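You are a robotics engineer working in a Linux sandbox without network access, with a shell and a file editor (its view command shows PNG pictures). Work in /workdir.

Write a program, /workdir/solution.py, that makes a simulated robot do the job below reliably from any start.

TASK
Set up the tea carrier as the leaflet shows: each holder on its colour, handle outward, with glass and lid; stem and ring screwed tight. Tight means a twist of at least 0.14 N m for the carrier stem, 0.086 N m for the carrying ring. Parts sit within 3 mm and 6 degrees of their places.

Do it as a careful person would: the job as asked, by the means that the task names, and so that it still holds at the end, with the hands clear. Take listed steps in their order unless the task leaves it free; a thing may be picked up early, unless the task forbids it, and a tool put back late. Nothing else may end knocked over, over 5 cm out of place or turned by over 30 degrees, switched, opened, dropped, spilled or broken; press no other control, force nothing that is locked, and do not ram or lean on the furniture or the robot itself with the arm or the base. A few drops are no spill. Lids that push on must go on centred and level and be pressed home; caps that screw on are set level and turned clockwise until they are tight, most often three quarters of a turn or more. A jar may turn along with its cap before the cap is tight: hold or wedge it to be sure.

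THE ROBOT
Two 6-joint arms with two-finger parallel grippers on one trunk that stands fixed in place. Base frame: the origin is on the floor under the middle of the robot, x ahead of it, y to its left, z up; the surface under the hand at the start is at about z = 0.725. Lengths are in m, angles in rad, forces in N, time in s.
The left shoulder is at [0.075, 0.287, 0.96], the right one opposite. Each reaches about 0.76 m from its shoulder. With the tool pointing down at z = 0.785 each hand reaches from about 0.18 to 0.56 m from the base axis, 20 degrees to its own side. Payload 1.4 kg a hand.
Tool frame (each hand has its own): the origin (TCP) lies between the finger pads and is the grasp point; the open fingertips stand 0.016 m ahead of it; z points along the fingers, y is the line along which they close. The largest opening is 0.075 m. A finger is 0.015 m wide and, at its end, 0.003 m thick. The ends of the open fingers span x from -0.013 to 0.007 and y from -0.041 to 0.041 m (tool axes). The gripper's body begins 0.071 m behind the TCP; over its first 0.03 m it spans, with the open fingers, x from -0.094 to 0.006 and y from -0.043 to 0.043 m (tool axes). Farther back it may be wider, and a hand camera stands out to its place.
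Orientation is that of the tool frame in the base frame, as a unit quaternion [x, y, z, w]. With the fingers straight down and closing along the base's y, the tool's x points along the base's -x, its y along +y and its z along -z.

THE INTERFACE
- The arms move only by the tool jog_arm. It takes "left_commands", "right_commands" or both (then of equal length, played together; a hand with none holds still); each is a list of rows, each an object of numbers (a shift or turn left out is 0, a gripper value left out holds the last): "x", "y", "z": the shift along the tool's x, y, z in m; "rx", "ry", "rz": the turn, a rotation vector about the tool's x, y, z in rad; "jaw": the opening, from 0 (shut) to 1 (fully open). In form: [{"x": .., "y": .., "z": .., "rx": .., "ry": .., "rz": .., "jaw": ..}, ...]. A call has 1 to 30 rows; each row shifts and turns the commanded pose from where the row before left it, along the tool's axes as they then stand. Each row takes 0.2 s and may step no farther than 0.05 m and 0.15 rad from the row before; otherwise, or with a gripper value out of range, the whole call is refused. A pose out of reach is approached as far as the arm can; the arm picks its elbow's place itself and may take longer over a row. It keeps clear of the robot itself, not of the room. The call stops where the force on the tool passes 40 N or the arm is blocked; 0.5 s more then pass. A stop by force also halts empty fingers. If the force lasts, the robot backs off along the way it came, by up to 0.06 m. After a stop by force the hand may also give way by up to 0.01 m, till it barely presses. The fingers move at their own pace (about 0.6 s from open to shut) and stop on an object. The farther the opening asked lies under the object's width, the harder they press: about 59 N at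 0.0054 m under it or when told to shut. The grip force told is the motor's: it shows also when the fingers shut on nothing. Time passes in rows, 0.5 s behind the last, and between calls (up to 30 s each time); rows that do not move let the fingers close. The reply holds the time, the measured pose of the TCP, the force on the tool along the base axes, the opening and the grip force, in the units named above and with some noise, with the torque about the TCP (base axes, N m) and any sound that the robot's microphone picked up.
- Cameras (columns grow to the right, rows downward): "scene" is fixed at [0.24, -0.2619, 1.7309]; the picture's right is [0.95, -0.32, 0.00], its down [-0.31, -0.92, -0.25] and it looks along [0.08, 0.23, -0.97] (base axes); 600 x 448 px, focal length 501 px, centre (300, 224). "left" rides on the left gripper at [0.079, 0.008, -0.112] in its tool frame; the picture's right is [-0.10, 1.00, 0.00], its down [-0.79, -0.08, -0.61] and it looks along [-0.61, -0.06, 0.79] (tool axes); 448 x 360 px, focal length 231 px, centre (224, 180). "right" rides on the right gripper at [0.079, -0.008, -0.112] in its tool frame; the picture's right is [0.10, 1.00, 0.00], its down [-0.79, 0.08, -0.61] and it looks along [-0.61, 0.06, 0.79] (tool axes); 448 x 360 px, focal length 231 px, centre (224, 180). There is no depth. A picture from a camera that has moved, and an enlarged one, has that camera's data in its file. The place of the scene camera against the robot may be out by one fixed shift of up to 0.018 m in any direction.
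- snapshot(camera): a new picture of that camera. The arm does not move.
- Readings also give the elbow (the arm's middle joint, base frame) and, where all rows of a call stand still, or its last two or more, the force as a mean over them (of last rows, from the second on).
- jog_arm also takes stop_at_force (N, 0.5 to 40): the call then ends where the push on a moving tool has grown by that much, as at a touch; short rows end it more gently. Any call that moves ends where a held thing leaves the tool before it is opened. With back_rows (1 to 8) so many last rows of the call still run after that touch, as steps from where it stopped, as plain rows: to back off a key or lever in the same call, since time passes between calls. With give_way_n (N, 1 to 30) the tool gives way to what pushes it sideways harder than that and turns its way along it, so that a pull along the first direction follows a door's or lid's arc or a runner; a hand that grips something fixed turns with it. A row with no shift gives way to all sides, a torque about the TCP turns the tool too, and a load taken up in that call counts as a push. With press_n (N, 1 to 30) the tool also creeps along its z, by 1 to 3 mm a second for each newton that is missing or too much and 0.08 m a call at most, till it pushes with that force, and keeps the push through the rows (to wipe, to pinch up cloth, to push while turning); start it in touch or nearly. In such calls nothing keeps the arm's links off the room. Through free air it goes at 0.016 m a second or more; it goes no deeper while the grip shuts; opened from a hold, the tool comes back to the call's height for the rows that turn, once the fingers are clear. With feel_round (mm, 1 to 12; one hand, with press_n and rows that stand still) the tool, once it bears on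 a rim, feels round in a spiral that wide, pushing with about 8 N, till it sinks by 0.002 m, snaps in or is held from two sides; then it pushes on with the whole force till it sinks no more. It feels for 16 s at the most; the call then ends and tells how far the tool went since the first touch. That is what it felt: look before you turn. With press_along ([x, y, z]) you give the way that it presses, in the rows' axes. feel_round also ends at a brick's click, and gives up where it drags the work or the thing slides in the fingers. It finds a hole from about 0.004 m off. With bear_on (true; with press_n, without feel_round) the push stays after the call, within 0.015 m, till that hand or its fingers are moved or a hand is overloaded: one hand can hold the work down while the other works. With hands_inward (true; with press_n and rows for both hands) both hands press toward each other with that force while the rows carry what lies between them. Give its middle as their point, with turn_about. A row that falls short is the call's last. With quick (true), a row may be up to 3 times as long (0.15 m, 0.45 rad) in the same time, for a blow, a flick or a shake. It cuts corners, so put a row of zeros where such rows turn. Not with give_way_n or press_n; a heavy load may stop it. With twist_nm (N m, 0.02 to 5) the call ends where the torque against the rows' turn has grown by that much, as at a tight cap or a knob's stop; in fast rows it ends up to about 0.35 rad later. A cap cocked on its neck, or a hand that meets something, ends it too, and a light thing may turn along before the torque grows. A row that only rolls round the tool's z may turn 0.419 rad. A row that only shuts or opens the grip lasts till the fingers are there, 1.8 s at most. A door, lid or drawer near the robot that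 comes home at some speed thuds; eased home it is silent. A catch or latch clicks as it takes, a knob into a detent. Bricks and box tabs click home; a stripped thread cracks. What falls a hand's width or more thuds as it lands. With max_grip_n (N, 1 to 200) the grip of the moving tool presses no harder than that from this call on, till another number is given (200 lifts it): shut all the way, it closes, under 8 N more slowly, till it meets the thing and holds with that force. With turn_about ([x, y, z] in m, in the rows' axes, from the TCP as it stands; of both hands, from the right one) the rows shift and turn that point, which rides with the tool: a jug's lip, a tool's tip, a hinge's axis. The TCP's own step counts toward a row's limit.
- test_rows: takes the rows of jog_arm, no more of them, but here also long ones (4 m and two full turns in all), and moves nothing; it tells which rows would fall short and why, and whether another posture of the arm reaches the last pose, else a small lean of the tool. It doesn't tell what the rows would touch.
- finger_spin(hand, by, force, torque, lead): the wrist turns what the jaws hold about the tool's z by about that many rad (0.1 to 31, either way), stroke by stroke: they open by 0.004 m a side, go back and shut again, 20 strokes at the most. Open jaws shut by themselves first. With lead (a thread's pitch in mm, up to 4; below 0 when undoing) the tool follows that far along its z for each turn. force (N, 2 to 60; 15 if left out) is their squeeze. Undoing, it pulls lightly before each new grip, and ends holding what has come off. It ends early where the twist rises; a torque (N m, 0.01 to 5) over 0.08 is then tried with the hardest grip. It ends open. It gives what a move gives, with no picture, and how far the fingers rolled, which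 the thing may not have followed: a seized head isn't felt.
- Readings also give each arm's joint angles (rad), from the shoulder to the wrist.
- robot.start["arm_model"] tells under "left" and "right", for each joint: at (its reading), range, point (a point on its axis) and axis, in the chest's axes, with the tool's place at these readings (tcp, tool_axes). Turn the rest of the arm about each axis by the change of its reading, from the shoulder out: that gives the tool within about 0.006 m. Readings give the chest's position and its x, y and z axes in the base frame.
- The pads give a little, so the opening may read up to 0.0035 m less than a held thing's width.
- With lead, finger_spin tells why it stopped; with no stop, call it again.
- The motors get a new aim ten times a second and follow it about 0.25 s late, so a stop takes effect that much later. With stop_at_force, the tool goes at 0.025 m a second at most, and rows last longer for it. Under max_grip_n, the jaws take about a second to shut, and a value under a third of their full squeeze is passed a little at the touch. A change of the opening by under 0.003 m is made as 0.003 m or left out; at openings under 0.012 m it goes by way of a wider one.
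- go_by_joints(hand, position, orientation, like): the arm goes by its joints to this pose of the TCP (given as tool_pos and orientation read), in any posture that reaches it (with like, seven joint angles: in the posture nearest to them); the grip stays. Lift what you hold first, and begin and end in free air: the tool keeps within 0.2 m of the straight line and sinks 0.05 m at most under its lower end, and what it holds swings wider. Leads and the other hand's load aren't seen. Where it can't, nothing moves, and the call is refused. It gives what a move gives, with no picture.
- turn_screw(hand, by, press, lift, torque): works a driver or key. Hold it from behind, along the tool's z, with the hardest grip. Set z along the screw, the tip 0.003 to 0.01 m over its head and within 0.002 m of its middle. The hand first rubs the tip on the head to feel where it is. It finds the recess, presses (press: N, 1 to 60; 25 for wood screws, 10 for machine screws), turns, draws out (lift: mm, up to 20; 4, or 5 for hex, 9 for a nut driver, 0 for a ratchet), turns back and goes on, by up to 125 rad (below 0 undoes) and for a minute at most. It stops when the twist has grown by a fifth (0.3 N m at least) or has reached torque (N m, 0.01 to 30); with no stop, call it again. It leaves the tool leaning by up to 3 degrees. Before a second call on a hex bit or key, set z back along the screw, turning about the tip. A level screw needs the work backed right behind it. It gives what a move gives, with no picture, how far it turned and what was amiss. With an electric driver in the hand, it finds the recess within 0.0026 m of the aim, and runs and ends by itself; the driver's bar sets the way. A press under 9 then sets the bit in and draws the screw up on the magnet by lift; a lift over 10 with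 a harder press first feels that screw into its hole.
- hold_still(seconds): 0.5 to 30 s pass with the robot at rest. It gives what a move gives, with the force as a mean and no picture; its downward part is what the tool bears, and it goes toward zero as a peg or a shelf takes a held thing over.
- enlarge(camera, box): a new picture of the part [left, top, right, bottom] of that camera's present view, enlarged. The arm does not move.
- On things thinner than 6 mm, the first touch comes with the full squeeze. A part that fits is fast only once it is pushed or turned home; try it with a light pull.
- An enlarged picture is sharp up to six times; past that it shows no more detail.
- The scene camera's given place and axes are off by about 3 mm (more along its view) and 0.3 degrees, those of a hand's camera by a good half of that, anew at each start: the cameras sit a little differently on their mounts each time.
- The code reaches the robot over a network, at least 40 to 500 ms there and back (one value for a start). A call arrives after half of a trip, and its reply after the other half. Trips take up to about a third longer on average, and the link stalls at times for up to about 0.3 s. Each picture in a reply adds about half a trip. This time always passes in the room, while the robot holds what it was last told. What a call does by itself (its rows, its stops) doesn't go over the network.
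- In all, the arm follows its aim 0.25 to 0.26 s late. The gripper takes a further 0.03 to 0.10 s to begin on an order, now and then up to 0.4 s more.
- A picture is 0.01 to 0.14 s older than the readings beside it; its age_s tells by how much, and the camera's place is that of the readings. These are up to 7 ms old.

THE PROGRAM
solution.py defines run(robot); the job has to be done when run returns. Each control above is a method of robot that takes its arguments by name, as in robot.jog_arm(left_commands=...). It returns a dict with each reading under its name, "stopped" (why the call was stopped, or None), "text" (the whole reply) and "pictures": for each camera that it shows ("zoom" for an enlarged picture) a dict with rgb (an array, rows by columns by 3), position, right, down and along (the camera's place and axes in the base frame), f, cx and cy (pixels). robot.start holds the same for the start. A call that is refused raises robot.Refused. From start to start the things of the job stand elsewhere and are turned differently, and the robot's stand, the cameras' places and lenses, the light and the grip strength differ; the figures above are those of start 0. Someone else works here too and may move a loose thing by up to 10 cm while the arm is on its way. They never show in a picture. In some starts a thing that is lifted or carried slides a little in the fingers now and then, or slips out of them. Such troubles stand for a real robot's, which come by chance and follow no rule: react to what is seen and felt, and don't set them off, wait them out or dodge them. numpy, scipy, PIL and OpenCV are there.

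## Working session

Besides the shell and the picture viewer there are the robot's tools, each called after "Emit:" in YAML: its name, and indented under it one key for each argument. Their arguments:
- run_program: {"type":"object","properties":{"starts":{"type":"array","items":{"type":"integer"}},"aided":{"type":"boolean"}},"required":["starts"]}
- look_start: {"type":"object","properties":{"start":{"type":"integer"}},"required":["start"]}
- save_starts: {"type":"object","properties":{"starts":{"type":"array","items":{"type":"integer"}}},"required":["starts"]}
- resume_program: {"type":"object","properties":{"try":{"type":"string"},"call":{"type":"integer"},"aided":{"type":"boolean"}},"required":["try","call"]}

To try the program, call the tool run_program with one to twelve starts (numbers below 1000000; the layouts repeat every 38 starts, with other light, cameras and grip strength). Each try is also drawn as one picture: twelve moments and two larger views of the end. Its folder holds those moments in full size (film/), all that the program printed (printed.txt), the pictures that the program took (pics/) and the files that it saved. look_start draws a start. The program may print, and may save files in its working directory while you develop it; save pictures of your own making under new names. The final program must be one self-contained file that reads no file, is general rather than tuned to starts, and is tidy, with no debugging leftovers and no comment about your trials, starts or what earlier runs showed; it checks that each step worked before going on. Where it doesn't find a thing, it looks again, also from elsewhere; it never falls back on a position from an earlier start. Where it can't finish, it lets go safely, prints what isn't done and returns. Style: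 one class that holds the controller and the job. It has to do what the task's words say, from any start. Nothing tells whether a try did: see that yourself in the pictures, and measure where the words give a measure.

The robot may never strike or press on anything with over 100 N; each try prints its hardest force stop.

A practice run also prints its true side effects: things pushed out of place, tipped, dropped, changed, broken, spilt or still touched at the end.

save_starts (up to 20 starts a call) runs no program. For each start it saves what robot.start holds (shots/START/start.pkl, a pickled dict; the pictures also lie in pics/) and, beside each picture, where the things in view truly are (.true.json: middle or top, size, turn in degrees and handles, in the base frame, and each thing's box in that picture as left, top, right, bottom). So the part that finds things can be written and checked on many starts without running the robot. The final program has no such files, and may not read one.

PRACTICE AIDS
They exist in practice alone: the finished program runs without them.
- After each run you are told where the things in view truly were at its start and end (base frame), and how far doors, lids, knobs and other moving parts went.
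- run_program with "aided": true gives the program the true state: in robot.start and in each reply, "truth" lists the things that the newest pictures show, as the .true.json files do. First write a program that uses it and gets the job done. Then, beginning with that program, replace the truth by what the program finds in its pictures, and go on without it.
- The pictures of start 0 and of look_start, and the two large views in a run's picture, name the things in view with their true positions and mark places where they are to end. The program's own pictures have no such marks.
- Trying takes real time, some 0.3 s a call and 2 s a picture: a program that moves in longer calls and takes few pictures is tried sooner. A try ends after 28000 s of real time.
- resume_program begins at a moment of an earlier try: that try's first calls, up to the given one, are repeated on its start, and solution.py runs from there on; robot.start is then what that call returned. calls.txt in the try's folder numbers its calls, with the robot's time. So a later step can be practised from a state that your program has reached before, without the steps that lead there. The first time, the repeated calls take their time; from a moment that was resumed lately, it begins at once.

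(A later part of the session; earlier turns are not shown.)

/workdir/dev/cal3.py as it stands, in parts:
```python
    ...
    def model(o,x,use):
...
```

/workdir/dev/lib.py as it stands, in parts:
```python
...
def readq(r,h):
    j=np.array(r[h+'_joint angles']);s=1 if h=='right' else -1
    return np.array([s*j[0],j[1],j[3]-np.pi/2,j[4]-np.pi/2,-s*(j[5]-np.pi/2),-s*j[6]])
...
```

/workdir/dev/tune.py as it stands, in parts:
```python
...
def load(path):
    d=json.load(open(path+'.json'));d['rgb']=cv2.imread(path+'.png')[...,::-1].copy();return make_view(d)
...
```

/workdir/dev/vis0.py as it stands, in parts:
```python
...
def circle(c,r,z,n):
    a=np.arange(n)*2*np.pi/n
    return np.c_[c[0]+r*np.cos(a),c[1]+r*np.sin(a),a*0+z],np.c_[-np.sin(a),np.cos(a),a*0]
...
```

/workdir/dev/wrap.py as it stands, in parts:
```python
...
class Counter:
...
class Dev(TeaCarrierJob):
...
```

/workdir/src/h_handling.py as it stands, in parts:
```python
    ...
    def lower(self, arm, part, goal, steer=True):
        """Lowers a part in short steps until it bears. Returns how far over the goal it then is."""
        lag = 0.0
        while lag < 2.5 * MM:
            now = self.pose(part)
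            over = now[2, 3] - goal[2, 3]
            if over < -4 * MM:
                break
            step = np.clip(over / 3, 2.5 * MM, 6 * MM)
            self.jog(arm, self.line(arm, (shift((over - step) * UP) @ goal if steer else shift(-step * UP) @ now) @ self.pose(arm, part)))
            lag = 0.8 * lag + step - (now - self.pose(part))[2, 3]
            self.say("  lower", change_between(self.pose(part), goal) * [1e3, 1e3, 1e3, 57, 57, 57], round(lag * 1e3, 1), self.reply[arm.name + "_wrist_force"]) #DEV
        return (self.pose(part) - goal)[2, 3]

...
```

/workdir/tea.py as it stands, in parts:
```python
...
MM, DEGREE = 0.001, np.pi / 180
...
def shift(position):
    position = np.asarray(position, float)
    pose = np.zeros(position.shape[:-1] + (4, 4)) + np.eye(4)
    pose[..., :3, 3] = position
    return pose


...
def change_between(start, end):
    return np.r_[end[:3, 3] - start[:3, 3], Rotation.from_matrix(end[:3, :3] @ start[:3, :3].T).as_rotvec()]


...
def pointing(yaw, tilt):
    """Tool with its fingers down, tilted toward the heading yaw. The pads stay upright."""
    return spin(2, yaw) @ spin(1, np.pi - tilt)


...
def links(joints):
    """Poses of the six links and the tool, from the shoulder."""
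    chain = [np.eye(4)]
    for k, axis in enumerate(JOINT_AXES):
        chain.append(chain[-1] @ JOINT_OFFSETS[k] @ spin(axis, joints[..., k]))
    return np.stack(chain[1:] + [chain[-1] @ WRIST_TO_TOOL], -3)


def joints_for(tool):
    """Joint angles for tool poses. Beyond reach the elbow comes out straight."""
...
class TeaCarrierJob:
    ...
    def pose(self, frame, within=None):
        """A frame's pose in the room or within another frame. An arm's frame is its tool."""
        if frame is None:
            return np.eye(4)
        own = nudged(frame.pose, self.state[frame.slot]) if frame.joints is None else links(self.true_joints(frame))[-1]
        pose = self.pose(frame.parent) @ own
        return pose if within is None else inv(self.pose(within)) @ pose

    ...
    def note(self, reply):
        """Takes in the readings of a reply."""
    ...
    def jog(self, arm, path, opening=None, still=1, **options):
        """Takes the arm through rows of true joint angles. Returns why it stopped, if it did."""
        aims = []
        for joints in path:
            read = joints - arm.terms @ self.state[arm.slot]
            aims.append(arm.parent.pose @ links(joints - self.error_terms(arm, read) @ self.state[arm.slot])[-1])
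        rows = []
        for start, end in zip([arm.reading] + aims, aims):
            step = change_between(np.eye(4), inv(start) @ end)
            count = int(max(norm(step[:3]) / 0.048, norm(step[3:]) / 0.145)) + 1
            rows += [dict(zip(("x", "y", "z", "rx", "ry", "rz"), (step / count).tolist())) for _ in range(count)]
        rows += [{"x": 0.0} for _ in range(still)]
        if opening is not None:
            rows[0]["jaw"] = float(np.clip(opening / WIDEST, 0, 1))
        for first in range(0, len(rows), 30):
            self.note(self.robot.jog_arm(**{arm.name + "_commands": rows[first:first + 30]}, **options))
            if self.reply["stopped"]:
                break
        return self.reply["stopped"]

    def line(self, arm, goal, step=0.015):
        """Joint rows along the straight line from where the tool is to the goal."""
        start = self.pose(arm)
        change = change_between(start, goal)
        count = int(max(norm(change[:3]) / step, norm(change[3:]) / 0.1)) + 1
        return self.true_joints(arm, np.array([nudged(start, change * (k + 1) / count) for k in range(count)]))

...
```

View /workdir/runs/013_start0/film.png

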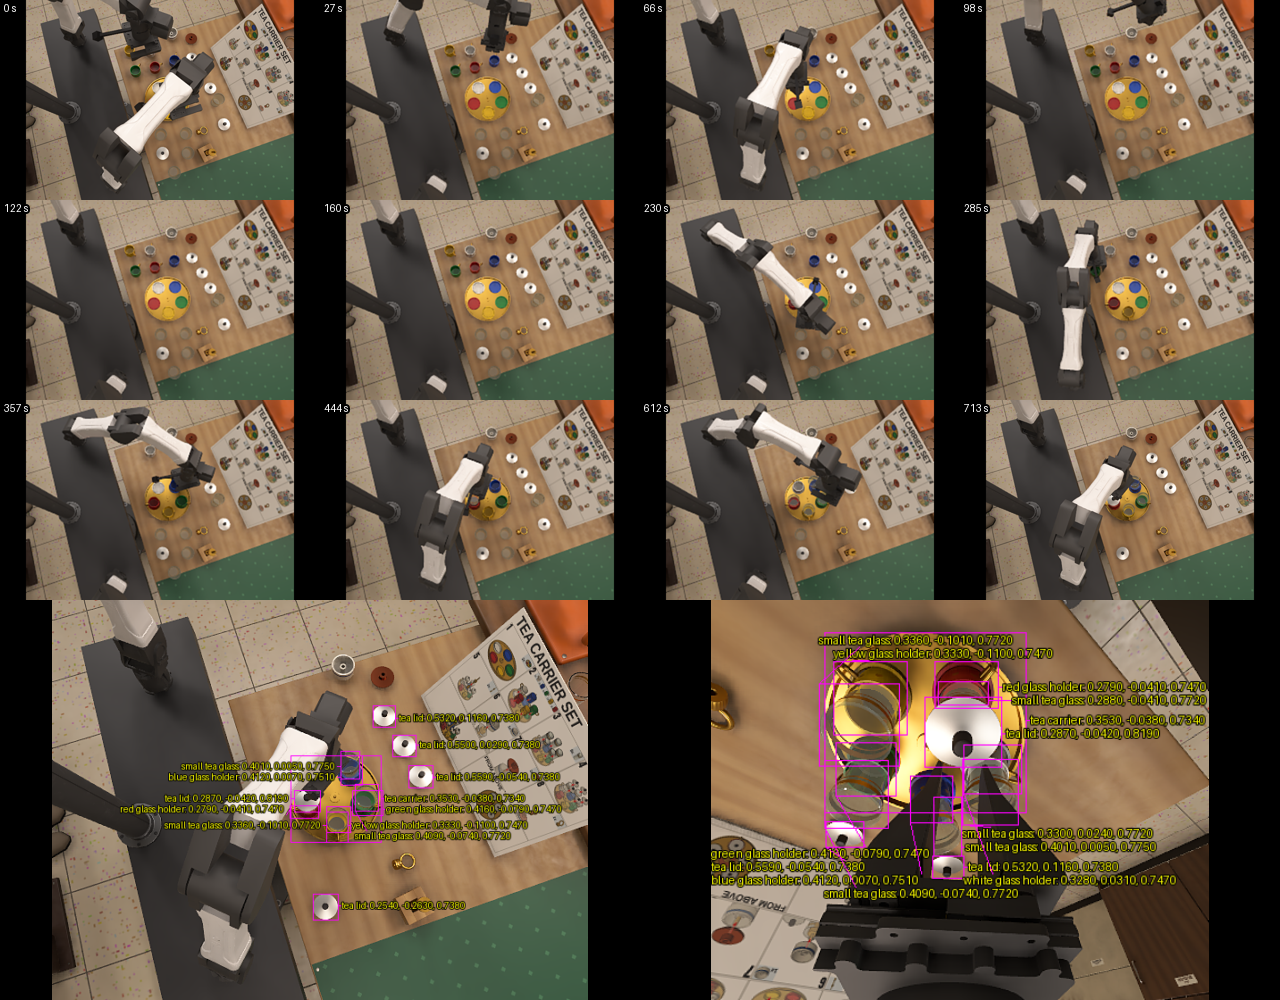

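```bash
cd /workdir; awk '($1>=184 && $1<=246) || ($1>=333 && $1<=357)' runs/013_start0/log.txt | cut -c1-150 | sed 's/  */ /g'
```

```text
184 t294 follow 184 [126, 128] 0.0s holder:0.48 [ 0. 0. -0.1]
184 t294 follow 184 [407, 410] 0.1s tray:0.70 [-0.3 0.4 -0.2] holder:0.41 [-0.3 0.3 -0.2]
184 t294 miss [ -0.43 -0.61 -19.27 0.05 0.14 -0.28]
185 t295 miss [ 0.11 0.06 -5.02 -0.04 0.05 -0.05]
186 t296 miss [ 0.24 0.09 -0.9 -0.04 0.05 -0.03]
187 t297 miss [-0.1 -0.36 -0.9 -0.04 0.05 0.03]
188 t298 miss [ 0.17 0.02 1.8 0.07 -0.06 0.11]
189 t298 follow 189 [130, 140] 0.0s holder:0.50 [-0.1 -0. 0.1]
189 t298 follow 189 [321, 343] 0.1s tray:0.65 [ 0.3 -0.3 -0.1] holder:0.40 [ 0.2 -0.3 -0.2]
189 t298 miss [ 0.53 -0.24 -3.78 0.11 -0.21 -0.06]
190 t300 miss [-0.15 -0.45 -1.66 -0.02 0. -0.09]
191 t301 miss [ 0.66 -0.2 0.64 -0.01 0.01 0.16]
192 t302 miss [ 0.77 -0.12 0.74 -0.01 0.01 0.15]
193 t303 miss [ 0.83 -0. 0.94 -0.01 0.01 0.14]
194 t304 miss [-0.73 -0.25 1.05 -0.02 0.01 -0.21]
195 t305 miss [-0.93 -0.35 1.05 -0.02 0.01 -0.21]
196 t306 miss [ 0.64 0.64 3.04 0.1 -0.1 0.01]
197 t307 miss [ 1.16 0.77 2.75 0.11 -0.21 0.02]
198 t308 miss [ 0.91 0.66 0.64 0.22 -0.31 0.03]
199 t310 miss [-0.18 -0.21 -0.2 -0.12 0.11 0.02]
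200 t311 lower [-2.21 -1.03 -9.69 -0.36 0.44 0.01] 2.6 [0.4, -0.1, 0.0]
203 t313 follow 203 [327, 292] 0.1s tray:0.69 [ 0.2 -0.3 -0.2] holder:0.22 [-3.4 -1. -1.8]
203 t313 PLACED green holder 0.009689686781232831 [-1.3 -0.5 8.1] [ 0.5 0.5 -0.1]
203 t313 PLAN blue holder left 2.55701974887955 True 0.0
207 t328 follow 207 [247, 247] 0.0s holder:0.56 [-0.2 0.1 0. ]
207 t328 miss [ -1.58 0.78 -49.91 0.41 0.48 -2.04]
208 t330 miss [ 2.27 -0.76 -15.11 -0.31 -0.57 -0.17]
209 t331 miss [-2.22 0.18 -5.75 -0.02 0.39 0.09]
210 t332 miss [-1.09 0.4 -1.32 0.19 0.54 0.07]
211 t333 miss [ 1.22 -1.12 2. -0.26 -0.23 0.1 ]
212 t334 miss [ 0.18 -0.03 1.43 0.11 -0.29 0.13]
213 t334 follow 213 [221, 222] 0.0s holder:0.51 [-0.2 0.1 -0.2]
214 t336 opening 0.0473 22.3
216 t338 follow 216 [150, 149] 0.0s holder:0.56 [-0.4 -0. -0.1]
218 t342 follow 218 [154, 157] 0.0s holder:0.58 [-0.1 0. 0. ]
218 t342 follow 218 [429, 397] 0.1s tray:0.76 [-0.5 -0.1 -0.1] holder:0.24 [ 0. 0.3 -1.4]
218 t342 miss [ -2.35 -1.39 -20.16 0.43 0.71 -0.28]
219 t343 miss [-0.24 -0.55 -5.57 -0.02 0.02 0.17]
220 t344 miss [ 0.35 -0.41 -0.11 -0.37 -0.08 0.06]
221 t345 miss [ 0.11 0.6 -0.57 -0.02 -0.2 -0.01]
222 t346 miss [ 0.11 0.59 0.23 -0.02 -0.2 -0.01]
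223 t348 miss [ 0.64 -0.1 3.5 -0.14 -0.08 -0.04]
224 t348 miss [ 0.87 -0.32 1.84 -0.14 -0.2 -0.02]
225 t350 miss [-0.1 0.56 2.08 0.2 0.13 -0.01]
226 t351 miss [ 0.57 -0.04 1.16 -0.03 0.01 0.07]
227 t352 miss [ 0.04 0.06 0.2 -0.04 0.13 0.08]
228 t352 follow 228 [164, 166] 0.1s holder:0.61 [-0.1 0. 0. ]
228 t352 follow 228 [369, 364] 0.1s tray:0.73 [-0.2 0.4 -0. ] holder:0.30 [-0. 0.5 -0.5]
228 t352 miss [-0.04 0.48 -5.36 0.02 0.06 0.14]
229 t353 miss [-2.1 1.31 -5.01 0.36 0.28 0.1 ]
230 t354 miss [-1.53 1.02 -2.17 0.37 0.29 0.08]
231 t356 miss [-0.78 1.08 -0.77 0.02 0.3 -0. ]
232 t357 miss [ 1.37 -0.92 1.31 -0.31 -0.39 0.07]
233 t358 miss [ 1.5 -0.62 1.61 -0.32 -0.38 0.04]
234 t359 miss [-0.59 0.44 3.46 0.13 0.18 -0.03]
235 t360 miss [ 1.43 -0.93 3.61 -0.09 -0.17 0.07]
236 t361 miss [ 1.49 -0.87 0.94 -0.22 -0.29 0.06]
237 t362 miss [-0.91 0.93 -1.39 0.23 0.03 0.09]
238 t363 miss [ 0.4 0.74 -1.02 -0.01 -0.07 -0.12]
239 t364 miss [-0.85 0.54 -1.23 -0. 0.04 -0.16]
240 t365 miss [ 0.84 -1.01 1.52 -0.11 -0.06 -0.26]
241 t366 miss [-0.52 -0.36 2.34 0. 0.27 0.17]
243 t368 lower [ -2.77 1.99 -12.43 0.33 0.37 0.07] 5.9 [-0.4, 1.2, -1.1]
246 t371 follow 246 [244, 262] 0.2s tray:0.74 [ 0.4 0.6 -0.1] holder:0.31 [ 0.4 0.6 -0.1]
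246 t371 PLACED blue holder 0.012427059885444125 [ 0.9 -3.3 12.4] [-0.5 -0.1 -0.1]
246 t371 PLAN white holder left 2.54021426968453 True 0.0
334 t488 follow 334 [196, 208] 0.1s glass:0.39 [-0.1 0. 0.1]
334 t488 follow 334 [934, 937] 0.8s tray:0.63 [ 0.2 0.3 -0. ] holder:0.55 [ 0.2 0.3 -0.1] holder:0.55 [ 0.2 0.3 -0.1] holder:0.71 [ 0.2 0.3 -0. ] 
334 t488 miss [ -3.68 1.41 -16.61 0.01 0.24 0.26]
335 t490 miss [ 0.09 0.57 -5.03 0.03 0.23 0.15]
336 t491 miss [ 0.33 0.35 0.28 0.18 -0.2 0.23]
337 t492 miss [ 0.51 0.01 0.78 0.18 -0.2 -0.08]
338 t493 miss [-0.32 -0.85 1.43 -0.04 0.02 0.03]
339 t494 miss [-0.21 -0.76 1.43 -0.04 0.02 0.02]
340 t495 miss [ 1.43 0.89 2.59 0.19 -0.31 -0.05]
341 t496 miss [ 1.23 0.93 1.91 0.16 -0.1 -0.31]
342 t498 miss [ 0.84 0.33 1.05 -0.04 0.01 -0.24]
343 t499 miss [-1.72 -1.27 -0.34 -0.28 0.35 0.03]
344 t500 miss [-1.56 -1.6 -0.42 -0.38 0.35 0.04]
345 t501 miss [ 0.32 -0.33 -0.6 0.06 -0.08 0.23]
346 t502 miss [ 0.19 -0.29 -0.28 -0.04 -0.08 0.15]
347 t502 follow 347 [216, 218] 0.1s glass:0.41 [-0.1 0. 0. ]
347 t502 follow 347 [944, 944] 0.8s tray:0.65 [ 0.1 -0.6 -0.3] holder:0.52 [ 0.1 -0.6 -0.3] holder:0.52 [ 0. -0.6 -0.2] holder:0.53 [ 0.1 -0.6 -0.4] 
347 t502 miss [ 0.3 -0.84 -6.01 -0.15 -0.14 0.13]
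348 t504 miss [ 0.32 -0.08 -2.52 0.04 -0.05 -0.3 ]
349 t505 miss [-0.7 -0.27 0.12 -0.07 0.06 -0.22]
350 t506 miss [ 0.62 0.77 2.12 0.05 -0.05 0. ]
351 t507 miss [ 1.22 0.92 1.83 0.06 -0.15 0.12]
352 t508 miss [-0.57 -0.22 0.33 -0.07 0.07 0.12]
353 t510 miss [-0.21 -0.09 0.01 0.04 -0.04 0.08]
354 t511 lower [ -1.69 -1.28 -33.83 -0.17 0.18 0.08] 3.3 [0.5, 0.0, -0.5]
357 t513 follow 357 [825, 875] 0.4s tray:0.63 [-0.4 0.5 -0. ] holder:0.52 [-0.3 0.4 -0. ] holder:0.54 [-0.3 0.5 -0. ] holder:0.26 [-0.3 0.5 -0.2] 
357 t513 PLACED glass 0.033830696670514526 [ 1.2 1.7 33.8] [ 0.2 -0.1 -0.1]
357 t513 PLAN glass right 0.1162091364271339 True 0.0
```

```bash
cd /workdir
cat > dev/fric.py <<'E'
from wrap import *
class Rig:
    def __init__(s,robot,name):
        s.J=Dev(Counter(robot));s.J.keep=False;s.arm=[a for a in s.J.arms if a.name==name][0];s.C=s.arm.reading.copy();s.log=[];s.name=name
        s.q=joints_for(inv(s.arm.parent.pose)@s.C)
    def go(s,path,tag,still=1,**o):
        rows=[]
        for q in path:
            T=s.arm.parent.pose@links(np.array(q))[-1];st=change_between(np.eye(4),inv(s.C)@T);s.C=T;s.q=np.array(q)
            rows.append(dict(zip(("x","y","z","rx","ry","rz"),st.tolist())))
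        rows+=[{'x':0.0}]*still
        r=s.J.robot.jog_arm(**{s.name+'_commands':rows},**o);s.J.note(r)
        s.log.append(dict(tag=tag,cmd=s.q.copy(),q=s.arm.joints.copy(),raw=r[s.name+'_joint angles'],t=r['t'],T=s.arm.reading.copy(),C=s.C.copy(),f=r[s.name+'_wrist_force'],stop=r['stopped']))
    def to(s,T,tag,n=15,**k):
        s.go(np.linspace(s.q,joints_for(inv(s.arm.parent.pose)@T),n+1)[1:],tag,**k)
    def save(s): pickle.dump(s.log,open('fric.pkl','wb'))
E
cat > solution.py <<'E'
import sys
sys.path.insert(0,'/workdir/dev')
from fric import *
def run(robot):
    R=Rig(robot,'left');R.to(shift((.40,.15,.90))@pointing(-.3,.1),'to')
    for k in range(4): R.go([],'null')
    u=DEGREE*np.array([1,1,1,2,2,2.])
    for size,n,rows in ((.05,36,1),(.2,12,1),(.6,5,1),(.2,12,5)):
        for sg in (-1,1):
            for k in range(n): R.go(np.linspace(R.q,R.q+sg*size*u,rows+1)[1:],'s%g_%d'%(size,rows))
    for k in range(3): R.go([],'null',still=10)
    R.save();print(R.J.reply['text'][:600])
E
```

```text
(no output)
```

Emit:
run_program:
  starts: [0]

```text
start 0: the program ran to its end; ended at 175 s after 138 calls; force stops 0; side effects: none; picture: runs/014_start0/film.png
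truly, at the start (base frame, m): tea carrier middle [0.353, -0.038, 0.734], turned -88.0 degrees; red glass holder middle [0.353, 0.121, 0.743], turned 10.0 degrees; small tea glass middle [0.27, -0.189, 0.764], turned 178.0 degrees; tea lid middle [0.532, 0.116, 0.738], turned -100.0 degrees; yellow glass holder middle [0.262, 0.233, 0.743], turned -62.0 degrees; small tea glass middle [0.37, -0.218, 0.764], turned -23.0 degrees; tea lid middle [0.55, 0.029, 0.738], turned -92.0 degrees; green glass holder middle [0.26, 0.137, 0.743], turned 39.0 degrees; small tea glass middle [0.555, -0.125, 0.764], turned -89.0 degrees; tea lid middle [0.559, -0.054, 0.738], turned -92.0 degrees; blue glass holder middle [0.447, 0.129, 0.743], turned 57.0 degrees; small tea glass middle [0.273, -0.349, 0.764], turned 144.0 degrees; tea lid middle [0.554, -0.231, 0.738], turned 62.0 degrees; white glass holder middle [0.354, 0.214, 0.743], turned 60.0 degrees; small tea glass middle [0.35, -0.295, 0.764], turned -90.0 degrees; tea lid middle [0.254, -0.263, 0.738], turned 2.0 degrees
truly, at the end (base frame, m): tea carrier middle [0.353, -0.038, 0.734], turned -88.0 degrees; red glass holder middle [0.353, 0.121, 0.743], turned 10.0 degrees; small tea glass middle [0.27, -0.189, 0.764], turned 178.0 degrees; tea lid middle [0.532, 0.116, 0.738], turned -100.0 degrees; yellow glass holder middle [0.262, 0.233, 0.743], turned -62.0 degrees; small tea glass middle [0.37, -0.218, 0.764], turned -23.0 degrees; tea lid middle [0.55, 0.029, 0.738], turned -92.0 degrees; green glass holder middle [0.26, 0.137, 0.743], turned 39.0 degrees; small tea glass middle [0.555, -0.125, 0.764], turned -89.0 degrees; tea lid middle [0.559, -0.054, 0.738], turned -92.0 degrees; blue glass holder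 middle [0.447, 0.129, 0.743], turned 57.0 degrees; small tea glass middle [0.273, -0.349, 0.764], turned 144.0 degrees; tea lid middle [0.554, -0.231, 0.738], turned 62.0 degrees; white glass holder middle [0.354, 0.214, 0.743], turned 60.0 degrees; small tea glass middle [0.35, -0.295, 0.764], turned -90.0 degrees; tea lid middle [0.254, -0.263, 0.738], turned 2.0 degrees
t: 174.7
left_tool_pos: [0.4006, 0.1492, 0.8998]
left_orientation: [0.15, 0.987, -0.009, 0.051]
left_wrist_force: [-0.5, -0.3, -0.2]
left_mean force: [0.1, -0.19, 0.05]
left_moment: [-0.01, 0.02, -0.01]
left_opening: 0.075
left_grip_force: 0.1
left_joint angles: [0.408, 0.489, 0.0, 1.52, 1.03, 1.581, 0.105]
left_elbow: [0.1919, 0.2429, 1.1929]
right_tool_pos: [0.3123, -0.119, 0.9956]
right_orientation: [-0.002, 1.0, -0.002, 0.001]
right_wrist_force: [0.0, 0.5, 0.3]
right_mean force: [0.03, -0.02, -0.1]
right_moment: [0.04, 0.0, -0.02]
right_opening: 0.075
right_grip_force: 0.1
right_joint angl
```

```bash
cd /workdir/dev; cat > plot.py <<'E'
import numpy as np,cv2
def plot(series,w=520,h=230,title='',marks=(),ylim=None):
    im=np.full((h,w,3),255,np.uint8);ys=np.concatenate([np.asarray(y,float) for x,y in series]);xs=np.concatenate([np.asarray(x,float) for x,y in series])
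    lo,hi=ylim or (ys.min(),ys.max());hi+=1e-9;P=lambda x,y:(int(40+(x-xs.min())/(np.ptp(xs)+1e-9)*(w-50)),int(h-12-(y-lo)/(hi-lo)*(h-28)))
    for v in np.linspace(lo,hi,5): cv2.line(im,P(xs.min(),v),P(xs.max(),v),(225,)*3);cv2.putText(im,'%.2f'%v,(0,P(0,v)[1]),0,.35,(0,0,0))
    if lo<0<hi: cv2.line(im,P(xs.min(),0),P(xs.max(),0),(150,)*3)
    for m in marks: cv2.line(im,P(m,lo),P(m,hi),(200,200,200))
    for (x,y),c in zip(series,[(200,0,0),(0,140,0),(0,0,220),(0,150,150),(150,0,150),(0,0,0)]*9):
        p=[P(a,b) for a,b in zip(x,y)];cv2.polylines(im,[np.array(p)],False,c,1,cv2.LINE_AA)
        for a in p: cv2.circle(im,a,1,c,-1)
    cv2.putText(im,title,(45,11),0,.45,(0,0,0));return im
def show(ims,cols):
    while len(ims)%cols: ims.append(ims[0]*0)
    cv2.imwrite('/workdir/dev/m.png',np.vstack([np.hstack(ims[i:i+cols]) for i in range(0,len(ims),cols)]))
E
python - <<'E'
import pickle,numpy as np
from plot import *
L=pickle.load(open('../runs/014_start0/fric.pkl','rb'))
c=np.degrees([l['cmd'] for l in L]);q=np.degrees([l['q'] for l in L]);n=np.arange(len(L));raw=np.degrees([l['raw'] for l in L])
marks=[i for i in n[1:] if L[i]['tag']!=L[i-1]['tag']]
show([plot([(n,c[:,j]-c[0,j]),(n,q[:,j]-c[0,j]),(n,(c-q)[:,j])],720,260,'J%d cmd(blue) q(green) diff(red)'%(j+1),marks,(-2.2*(1+(j>2)),.8*(1+(j>2)))) for j in range(6)],2)
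E
```

```text
(no output)
```

View /workdir/dev/m.png

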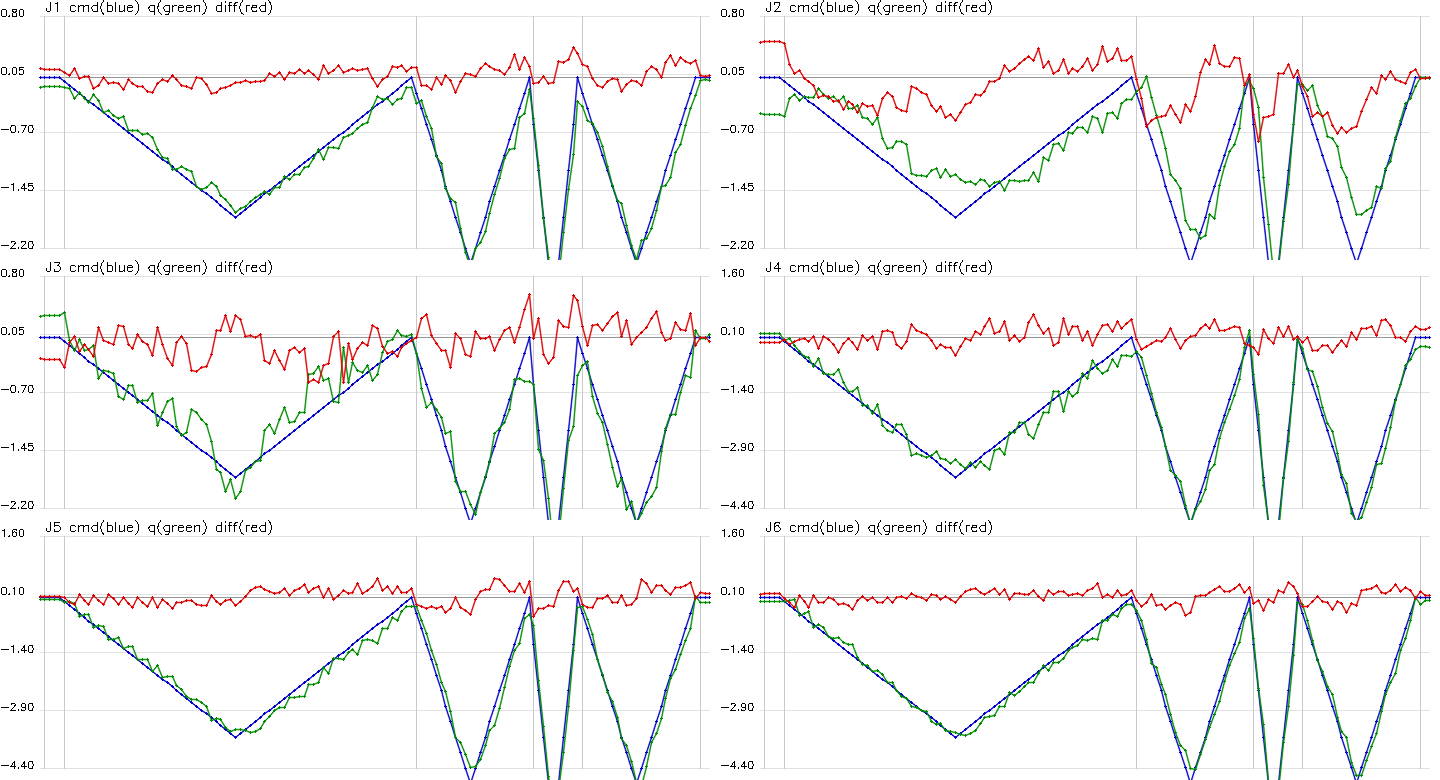

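```bash
cd /workdir/dev; python - <<'E'
from wrap import *
from plot import *
L=pickle.load(open('../runs/014_start0/fric.pkl','rb'))
c=np.degrees([l['cmd'] for l in L]);q=np.degrees([l['q'] for l in L]);n=np.arange(len(L));raw=np.degrees([l['raw'] for l in L])
e=np.array([change_between(l['C'],l['T']) for l in L])*[1e3,1e3,1e3,57.3,57.3,57.3]
marks=[i for i in n[1:] if L[i]['tag']!=L[i-1]['tag']]
show([plot([(n,e[:,j]) for j in range(3)],1400,300,'T-C xyz',marks),plot([(n,e[:,j]) for j in range(3,6)],1400,220,'rot',marks)],1)
d=np.diff(q-c,axis=0)[5:75];print(np.corrcoef(d.T));print(d.std(0),[np.corrcoef(d[1:,j],d[:-1,j])[0,1].round(2) for j in range(6)])
print(np.diff([l['t'] for l in L])[:30])
for i in range(3,26): print(i,q[i]-c[0],raw[i,[0,1,3,4,5,6]]-raw[0,[0,1,3,4,5,6]],L[i]['f'])
E
```

```text
[[ 1.   -0.03  0.05 -0.1  -0.62 -0.55]
 [-0.03  1.   -0.7   0.65  0.17  0.18]
 [ 0.05 -0.7   1.   -0.78 -0.18 -0.17]
 [-0.1   0.65 -0.78  1.    0.33  0.33]
 [-0.62  0.17 -0.18  0.33  1.    0.73]
 [-0.55  0.18 -0.17  0.33  0.73  1.  ]]
[0.07 0.11 0.2  0.24 0.15 0.13] [np.float64(-0.27), np.float64(-0.24), np.float64(-0.27), np.float64(-0.34), np.float64(-0.5), np.float64(-0.45)]
[0.9 0.9 0.9 0.8 1.1 1.1 1.1 1.1 1.  1.1 1.1 1.1 1.  1.1 1.1 1.  1.2 1.1 1.  1.1 1.1 1.1 1.1 1.  1.1 1.1 1.  1.1 1.1 1.1]
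3 [-0.11 -0.47  0.28  0.11 -0.04 -0.1 ] [0. 0. 0. 0. 0. 0.] [0.0, 0.3, -0.2]
4 [-0.11 -0.47  0.28  0.11 -0.04 -0.1 ] [0. 0. 0. 0. 0. 0.] [-0.6, -0.4, 0.0]
5 [-0.12 -0.5   0.33 -0.06 -0.12 -0.08] [ 0.11  0.11  0.   -0.11  0.    0.  ] [-0.3, 0.1, -0.4]
6 [-0.13 -0.27 -0.04 -0.02 -0.09 -0.07] [ 0.11  0.29 -0.4  -0.11  0.    0.  ] [-0.9, 0.1, 0.0]
7 [-0.27 -0.21 -0.16 -0.21 -0.13 -0.05] [ 0.23  0.29 -0.4  -0.4   0.    0.  ] [-0.2, -0.1, 0.0]
8 [-0.19 -0.29 -0.02 -0.36 -0.49 -0.46] [ 0.11  0.29 -0.4  -0.4  -0.4  -0.34] [-0.6, -1.1, -0.6]
9 [-0.27 -0.24 -0.17 -0.49 -0.43 -0.39] [ 0.23  0.17 -0.4  -0.69 -0.34 -0.34] [1.5, -0.6, 0.4]
10 [-0.32 -0.25 -0.14 -0.5  -0.42 -0.34] [ 0.34  0.29 -0.4  -0.57 -0.34 -0.23] [-0.5, -0.4, -0.5]
11 [-0.22 -0.25 -0.1  -0.73 -0.76 -0.76] [ 0.23  0.17 -0.4  -0.92 -0.63 -0.63] [-0.4, -0.4, 0.9]
12 [-0.3  -0.14 -0.53 -0.53 -0.72 -0.69] [ 0.23  0.29 -0.69 -0.69 -0.63 -0.63] [-0.3, 0.2, -0.9]
13 [-0.45 -0.22 -0.42 -0.93 -0.74 -0.78] [ 0.4   0.17 -0.69 -0.97 -0.63 -0.69] [1.4, 0.6, -0.6]
14 [-0.42 -0.26 -0.44 -0.95 -1.09 -1.01] [ 0.4   0.17 -0.69 -1.09 -0.92 -0.92] [0.3, 0.5, 0.4]
15 [-0.49 -0.25 -0.46 -0.94 -1.09 -1.05] [ 0.52  0.17 -0.69 -1.09 -0.92 -0.8 ] [-0.7, -0.5, -0.1]
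16 [-0.53 -0.3  -0.76 -0.81 -1.03 -1.03] [ 0.52  0.17 -1.09 -0.97 -0.92 -0.8 ] [0.2, 0.1, 0.9]
17 [-0.5  -0.24 -0.8  -1.14 -1.31 -1.16] [ 0.52  0.17 -0.97 -1.32 -1.2  -1.09] [0.1, 0.0, -0.3]
18 [-0.68 -0.4  -0.61 -1.39 -1.25 -1.2 ] [ 0.63  0.17 -0.97 -1.38 -1.15 -1.09] [0.4, -1.3, -0.5]
19 [-0.68 -0.4  -0.61 -1.39 -1.25 -1.2 ] [ 0.63  0.17 -0.97 -1.38 -1.15 -1.09] [0.2, -0.2, -0.5]
20 [-0.68 -0.35 -0.84 -1.29 -1.6  -1.54] [ 0.63  0.11 -1.09 -1.38 -1.55 -1.43] [1.0, 0.5, 0.3]
21 [-0.73 -0.51 -0.8  -1.75 -1.59 -1.73] [ 0.74 -0.11 -0.97 -2.01 -1.43 -1.49] [-0.1, -0.8, 0.1]
22 [-0.72 -0.53 -0.81 -1.74 -1.59 -1.74] [ 0.74 -0.11 -0.97 -1.89 -1.43 -1.49] [-0.7, 0.4, -0.9]
23 [-0.77 -0.6  -0.72 -1.94 -1.9  -1.9 ] [ 0.74 -0.11 -0.97 -2.01 -1.72 -1.72] [-0.1, -0.4, 0.3]
24 [-0.93 -0.52 -1.13 -1.71 -1.75 -1.88] [ 0.92 -0.11 -1.26 -1.89 -1.6  -1.83] [1.6, -0.2, 0.6]
25 [-1.03 -0.78 -0.96 -2.27 -2.05 -1.97] [ 1.03 -0.29 -1.2  -2.52 -1.95 -1.89] [-1.6, 1.0, -0.3]
```

View /workdir/dev/m.png

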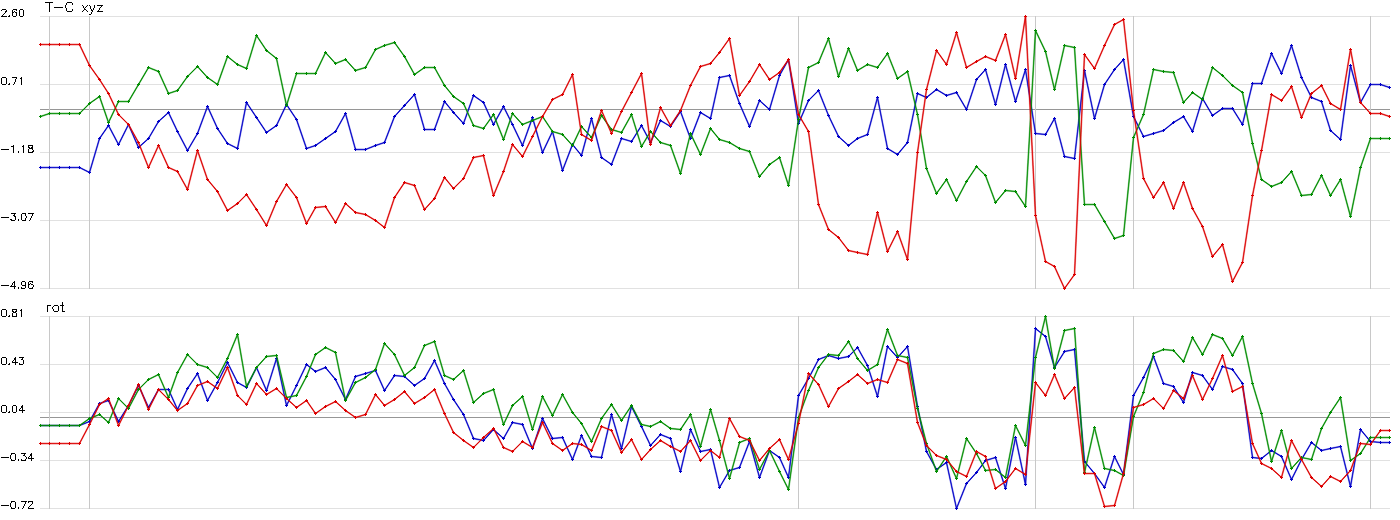

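```bash
cd /workdir; cat > solution.py <<'E'
import sys
sys.path.insert(0,'/workdir/dev')
from fric import *
def run(robot):
    R=Rig(robot,'left');B=inv(R.arm.parent.pose);rng=np.random.default_rng(0)
    R.J.note(robot.jog_arm(right_commands=[{'y':-0.04}]*5))
    for p,(T0) in enumerate((shift((.36,.1,.87))@pointing(-.3,0),shift((.5,.0,.87))@pointing(-.1,.45),shift((.28,.15,.92))@pointing(-1.4,.1))):
        R.to(T0,'to',20)
        for H,n,ext,still in ((.016,4,0,1),(.016,4,1,1),(.016,2,1,1),(.016,8,1,1),(.03,4,1,1)):
            d=joints_for(B@shift(H*UP)@T0)-joints_for(B@T0)
            extra=ext*np.where(d>0,1,-1)*np.maximum(DEGREE*np.array([.6,1.5,1.5,1.5,1.2,1.2])-abs(d),0)
            for k in range(8):
                T=shift(rng.normal(0,.7e-3,3))@T0;q=joints_for(B@T)
                f=np.linspace(1,0,n+1)
                path=[q+(d+extra)/2,q+d+extra]+[q+d*a+extra*max(2*a-1,0) for a in f]
                R.go(path,'p%d H%d n%d e%d'%(p,H*1e3,n,ext),still)
    R.J.note(robot.jog_arm(left_commands=[{'jaw':0}]))
    T0=shift((.25,.33,.9))@pointing(0,0);R.to(T0,'to',15);T0=shift((.25,.33,.765))@pointing(0,0);R.to(T0,'to',15)
    for k in range(1,18): R.to(shift(-k*.003*UP)@T0,'press',1,still=3)
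    T1=R.C.copy()
    for ax in (0,1):
        for k in (2,4,6,8,0): R.to(shift(np.eye(3)[ax]*k*MM)@T1,'side',1,still=3)
    for k in range(1,12): R.to(shift(k*.003*UP)@T1,'back',1,still=3)
    R.to(shift(.1*UP)@T0,'to');R.save()
E
```

```text
(no output)
```

Emit:
run_program:
  starts: [0]

```text
start 0: the program ran to its end; ended at 365 s after 166 calls; force stops 0; side effects: none; picture: runs/015_start0/film.png
truly, at the start (base frame, m): tea carrier middle [0.353, -0.038, 0.734], turned -88.0 degrees; red glass holder middle [0.353, 0.121, 0.743], turned 10.0 degrees; small tea glass middle [0.27, -0.189, 0.764], turned 178.0 degrees; tea lid middle [0.532, 0.116, 0.738], turned -100.0 degrees; yellow glass holder middle [0.262, 0.233, 0.743], turned -62.0 degrees; small tea glass middle [0.37, -0.218, 0.764], turned -23.0 degrees; tea lid middle [0.55, 0.029, 0.738], turned -92.0 degrees; green glass holder middle [0.26, 0.137, 0.743], turned 39.0 degrees; small tea glass middle [0.555, -0.125, 0.764], turned -89.0 degrees; tea lid middle [0.559, -0.054, 0.738], turned -92.0 degrees; blue glass holder middle [0.447, 0.129, 0.743], turned 57.0 degrees; small tea glass middle [0.273, -0.349, 0.764], turned 144.0 degrees; tea lid middle [0.554, -0.231, 0.738], turned 62.0 degrees; white glass holder middle [0.354, 0.214, 0.743], turned 60.0 degrees; small tea glass middle [0.35, -0.295, 0.764], turned -90.0 degrees; tea lid middle [0.254, -0.263, 0.738], turned 2.0 degrees
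truly, at the end (base frame, m): tea carrier middle [0.353, -0.038, 0.734], turned -88.0 degrees; red glass holder middle [0.353, 0.121, 0.743], turned 10.0 degrees; small tea glass middle [0.27, -0.189, 0.764], turned 178.0 degrees; tea lid middle [0.532, 0.116, 0.738], turned -100.0 degrees; yellow glass holder middle [0.262, 0.233, 0.743], turned -62.0 degrees; small tea glass middle [0.37, -0.218, 0.764], turned -23.0 degrees; tea lid middle [0.55, 0.029, 0.738], turned -92.0 degrees; green glass holder middle [0.26, 0.137, 0.743], turned 39.0 degrees; small tea glass middle [0.555, -0.125, 0.764], turned -89.0 degrees; tea lid middle [0.559, -0.054, 0.738], turned -92.0 degrees; blue glass holder middle [0.447, 0.129, 0.743], turned 57.0 degrees; small tea glass middle [0.273, -0.349, 0.764], turned 144.0 degrees; tea lid middle [0.554, -0.231, 0.738], turned 62.0 degrees; white glass holder middle [0.354, 0.214, 0.743], turned 60.0 degrees; small tea glass middle [0.35, -0.295, 0.764], turned -90.0 degrees; tea lid middle [0.254, -0.263, 0.738], turned 2.0 degrees
```

```bash
cd /workdir/dev; python - <<'E'
from wrap import *
L=pickle.load(open('../runs/015_start0/fric.pkl','rb'))
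e=np.array([change_between(l['C'],l['T']) for l in L])*[1e3,1e3,1e3,57.3,57.3,57.3]
tags=[l['tag'] for l in L]
for t in dict.fromkeys(tags):
    i=[k for k,x in enumerate(tags) if x==t]
    if t[0]=='p' and t!='press': print(t,'mean',e[i[1:]].mean(0),'std',e[i[1:]].std(0,ddof=1))
for k,l in enumerate(L):
    if l['tag'] in('press','side','back'): print(l['tag'],(l['T'][:3,3]*1e3).round(1),e[k].round(1),l['f'])
E
```

```text
p0 H16 n4 e0 mean [ 0.46 -1.63  2.34 -0.09 -0.35 -0.19] std [0.49 0.53 0.69 0.06 0.08 0.01]
p0 H16 n4 e1 mean [-0.31 -2.78  2.91 -0.44 -0.15 -0.27] std [0.26 0.29 0.58 0.13 0.18 0.09]
p0 H16 n2 e1 mean [-0.15 -3.25  3.53 -0.37 -0.27 -0.21] std [0.47 0.54 0.47 0.11 0.16 0.19]
p0 H16 n8 e1 mean [-0.49 -3.09  1.85 -0.43 -0.12 -0.18] std [0.44 0.25 0.32 0.15 0.11 0.14]
p0 H30 n4 e1 mean [-0.63 -3.51  1.72 -0.37 -0.14 -0.12] std [0.47 0.54 0.63 0.06 0.13 0.12]
p1 H16 n4 e0 mean [-0.89 -1.48  0.22 -0.25  0.14 -0.03] std [0.69 0.79 0.96 0.13 0.17 0.11]
p1 H16 n4 e1 mean [-1.67 -3.18  2.64 -0.28 -0.2  -0.27] std [0.4  0.59 0.88 0.13 0.14 0.12]
p1 H16 n2 e1 mean [-1.5  -2.82  2.93 -0.38 -0.34 -0.32] std [0.73 0.66 1.38 0.06 0.13 0.08]
p1 H16 n8 e1 mean [-2.88 -2.63  2.12 -0.3  -0.18 -0.28] std [0.62 0.95 0.82 0.12 0.06 0.12]
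p1 H30 n4 e1 mean [-2.7  -2.75  3.18 -0.36 -0.26 -0.33] std [0.43 0.96 0.62 0.13 0.07 0.12]
p2 H16 n4 e0 mean [-1.98 -0.82  0.94 -0.   -0.39  0.05] std [0.46 0.45 0.33 0.03 0.04 0.07]
p2 H16 n4 e1 mean [-2.42 -2.39 -0.01 -0.34 -0.14 -0.21] std [0.53 0.4  0.36 0.11 0.11 0.1 ]
p2 H16 n2 e1 mean [-2.83 -2.58  0.02 -0.39 -0.38 -0.25] std [0.4  0.4  0.41 0.11 0.11 0.12]
p2 H16 n8 e1 mean [-2.03 -3.47 -0.15 -0.54 -0.31 -0.26] std [0.32 0.45 0.37 0.14 0.09 0.09]
p2 H30 n4 e1 mean [-1.39 -3.78 -0.66 -0.46 -0.34 -0.19] std [0.27 0.47 0.58 0.09 0.12 0.11]
press [249.8 328.2 760.9] [-0.2 -1.8 -1.1 -0.1 -0.5 -0.2] [-0.9, -0.5, 0.4]
press [250.7 327.9 757.5] [ 0.7 -2.1 -1.5 -0.1 -0.5 -0.2] [0.6, -0.7, -0.3]
press [249.5 327.6 755.3] [-0.5 -2.4 -0.7 -0.1 -0.5 -0.2] [0.0, -0.2, 0.9]
press [249.5 327.6 755.3] [-0.5 -2.4  2.3 -0.1 -0.5 -0.2] [-0.1, -0.4, -0.3]
press [249.5 327.6 755.2] [-0.5 -2.4  5.2 -0.1 -0.5 -0.2] [0.3, 0.3, -0.2]
press [249.5 327.6 755.2] [-0.5 -2.4  8.2 -0.1 -0.5 -0.2] [-0.4, 0.2, -0.4]
press [249.5 327.6 755.2] [-0.5 -2.4 11.2 -0.1 -0.5 -0.2] [-0.2, -0.6, 0.8]
press [249.4 327.6 755.2] [-0.6 -2.4 14.2 -0.1 -0.5 -0.2] [0.2, 0.0, 0.5]
press [249.4 327.6 755.2] [-0.6 -2.4 17.2 -0.1 -0.5 -0.2] [-0.1, -0.4, 0.7]
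press [249.4 327.6 755.2] [-0.6 -2.4 20.2 -0.1 -0.5 -0.2] [0.2, -0.6, 0.3]
press [249.4 327.6 755.2] [-0.6 -2.4 23.2 -0.1 -0.5 -0.2] [-0.9, -0.5, 1.7]
press [249.4 327.6 755.2] [-0.6 -2.4 26.2 -0.1 -0.5 -0.2] [0.1, -0.5, 0.8]
press [249.4 327.6 755.2] [-0.6 -2.4 29.2 -0.1 -0.5 -0.2] [0.3, 1.0, 0.1]
press [249.3 327.6 755.1] [-0.7 -2.4 32.1 -0.1 -0.5 -0.2] [-0.7, -0.3, -0.1]
press [249.3 327.6 755.1] [-0.7 -2.4 35.1 -0.1 -0.5 -0.2] [-1.0, 0.7, -0.4]
press [249.3 327.6 755.1] [-0.7 -2.4 38.1 -0.1 -0.5 -0.2] [-0.3, 0.0, 0.8]
press [249.3 327.6 755.1] [-0.7 -2.4 41.1 -0.1 -0.5 -0.2] [0.1, 0.7, -0.5]
side [249.6 328.  754.6] [-2.4 -2.  40.6 -0.1 -0.3 -0.2] [0.5, 0.1, 0.5]
side [252.1 327.7 754.1] [-1.9 -2.3 40.1 -0.1 -0.3 -0.2] [-0.2, 0.2, 0.1]
side [254.5 327.9 754.3] [-1.5 -2.1 40.3 -0.1 -0.5 -0.2] [-0.5, -0.1, 0.1]
side [256.8 328.2 754.7] [-1.2 -1.8 40.7 -0.1 -0.5 -0.2] [-0.8, 0.7, 0.5]
side [250.6 327.9 753.6] [ 0.6 -2.1 39.6 -0.2 -0.1 -0.2] [0.1, -0.7, 0.7]
side [250.4 328.7 754. ] [ 0.4 -3.3 40.  -0.2 -0.1 -0.2] [0.6, 0.3, -0.4]
side [250.4 331.1 753.6] [ 0.4 -2.9 39.6 -0.1 -0.2 -0.1] [-0.3, -1.1, -0.3]
side [250.2 333.6 753.6] [ 0.2 -2.4 39.6 -0.1 -0.1 -0.1] [0.2, 0.1, 0.4]
side [249.9 335.7 753.9] [-0.1 -2.3 39.9 -0.1 -0.1 -0.1] [-1.2, 0.2, -0.3]
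side [250.3 333.6 753.7] [ 0.3  3.6 39.7 -0.1 -0.2  0. ] [0.6, 0.5, 0.0]
back [248.9 333.3 756. ] [-1.1  3.3 39.  -0.2  0.1 -0. ] [-0.1, 1.2, -1.3]
back [249.  333.  758.9] [-1.   3.  38.9 -0.2  0.  -0. ] [-0.2, -0.2, 1.0]
back [249.3 332.8 762.3] [-0.7  2.8 39.3 -0.1 -0.1 -0. ] [-0.4, -0.2, -0.7]
back [249.4 332.7 765.7] [-0.6  2.7 39.7 -0.2  0.  -0. ] [-0.1, 0.7, -0.7]
back [249.6 332.4 768.6] [-0.4  2.4 39.6 -0.2 -0.1 -0. ] [-0.6, -0.1, -0.8]
back [249.1 332.8 771.4] [-0.9  2.8 39.4 -0.2  0.  -0. ] [0.2, 0.2, -0.5]
back [249.6 332.9 774.7] [-0.4  2.9 39.7 -0.1 -0.1 -0. ] [0.6, 0.5, 0.5]
back [248.7 332.4 777. ] [-1.3  2.4 39.  -0.2  0.1  0. ] [-0.7, 0.4, -0.1]
back [248.8 332.5 779.5] [-1.2  2.5 38.5 -0.2  0.  -0. ] [-0.3, 0.1, -0.8]
back [248.5 332.3 782.9] [-1.5  2.3 38.9 -0.2  0.  -0. ] [0.0, -0.8, -1.1]
back [249.1 332.5 786.3] [-0.9  2.5 39.3 -0.2  0.  -0. ] [-0.5, -0.4, -0.9]
```

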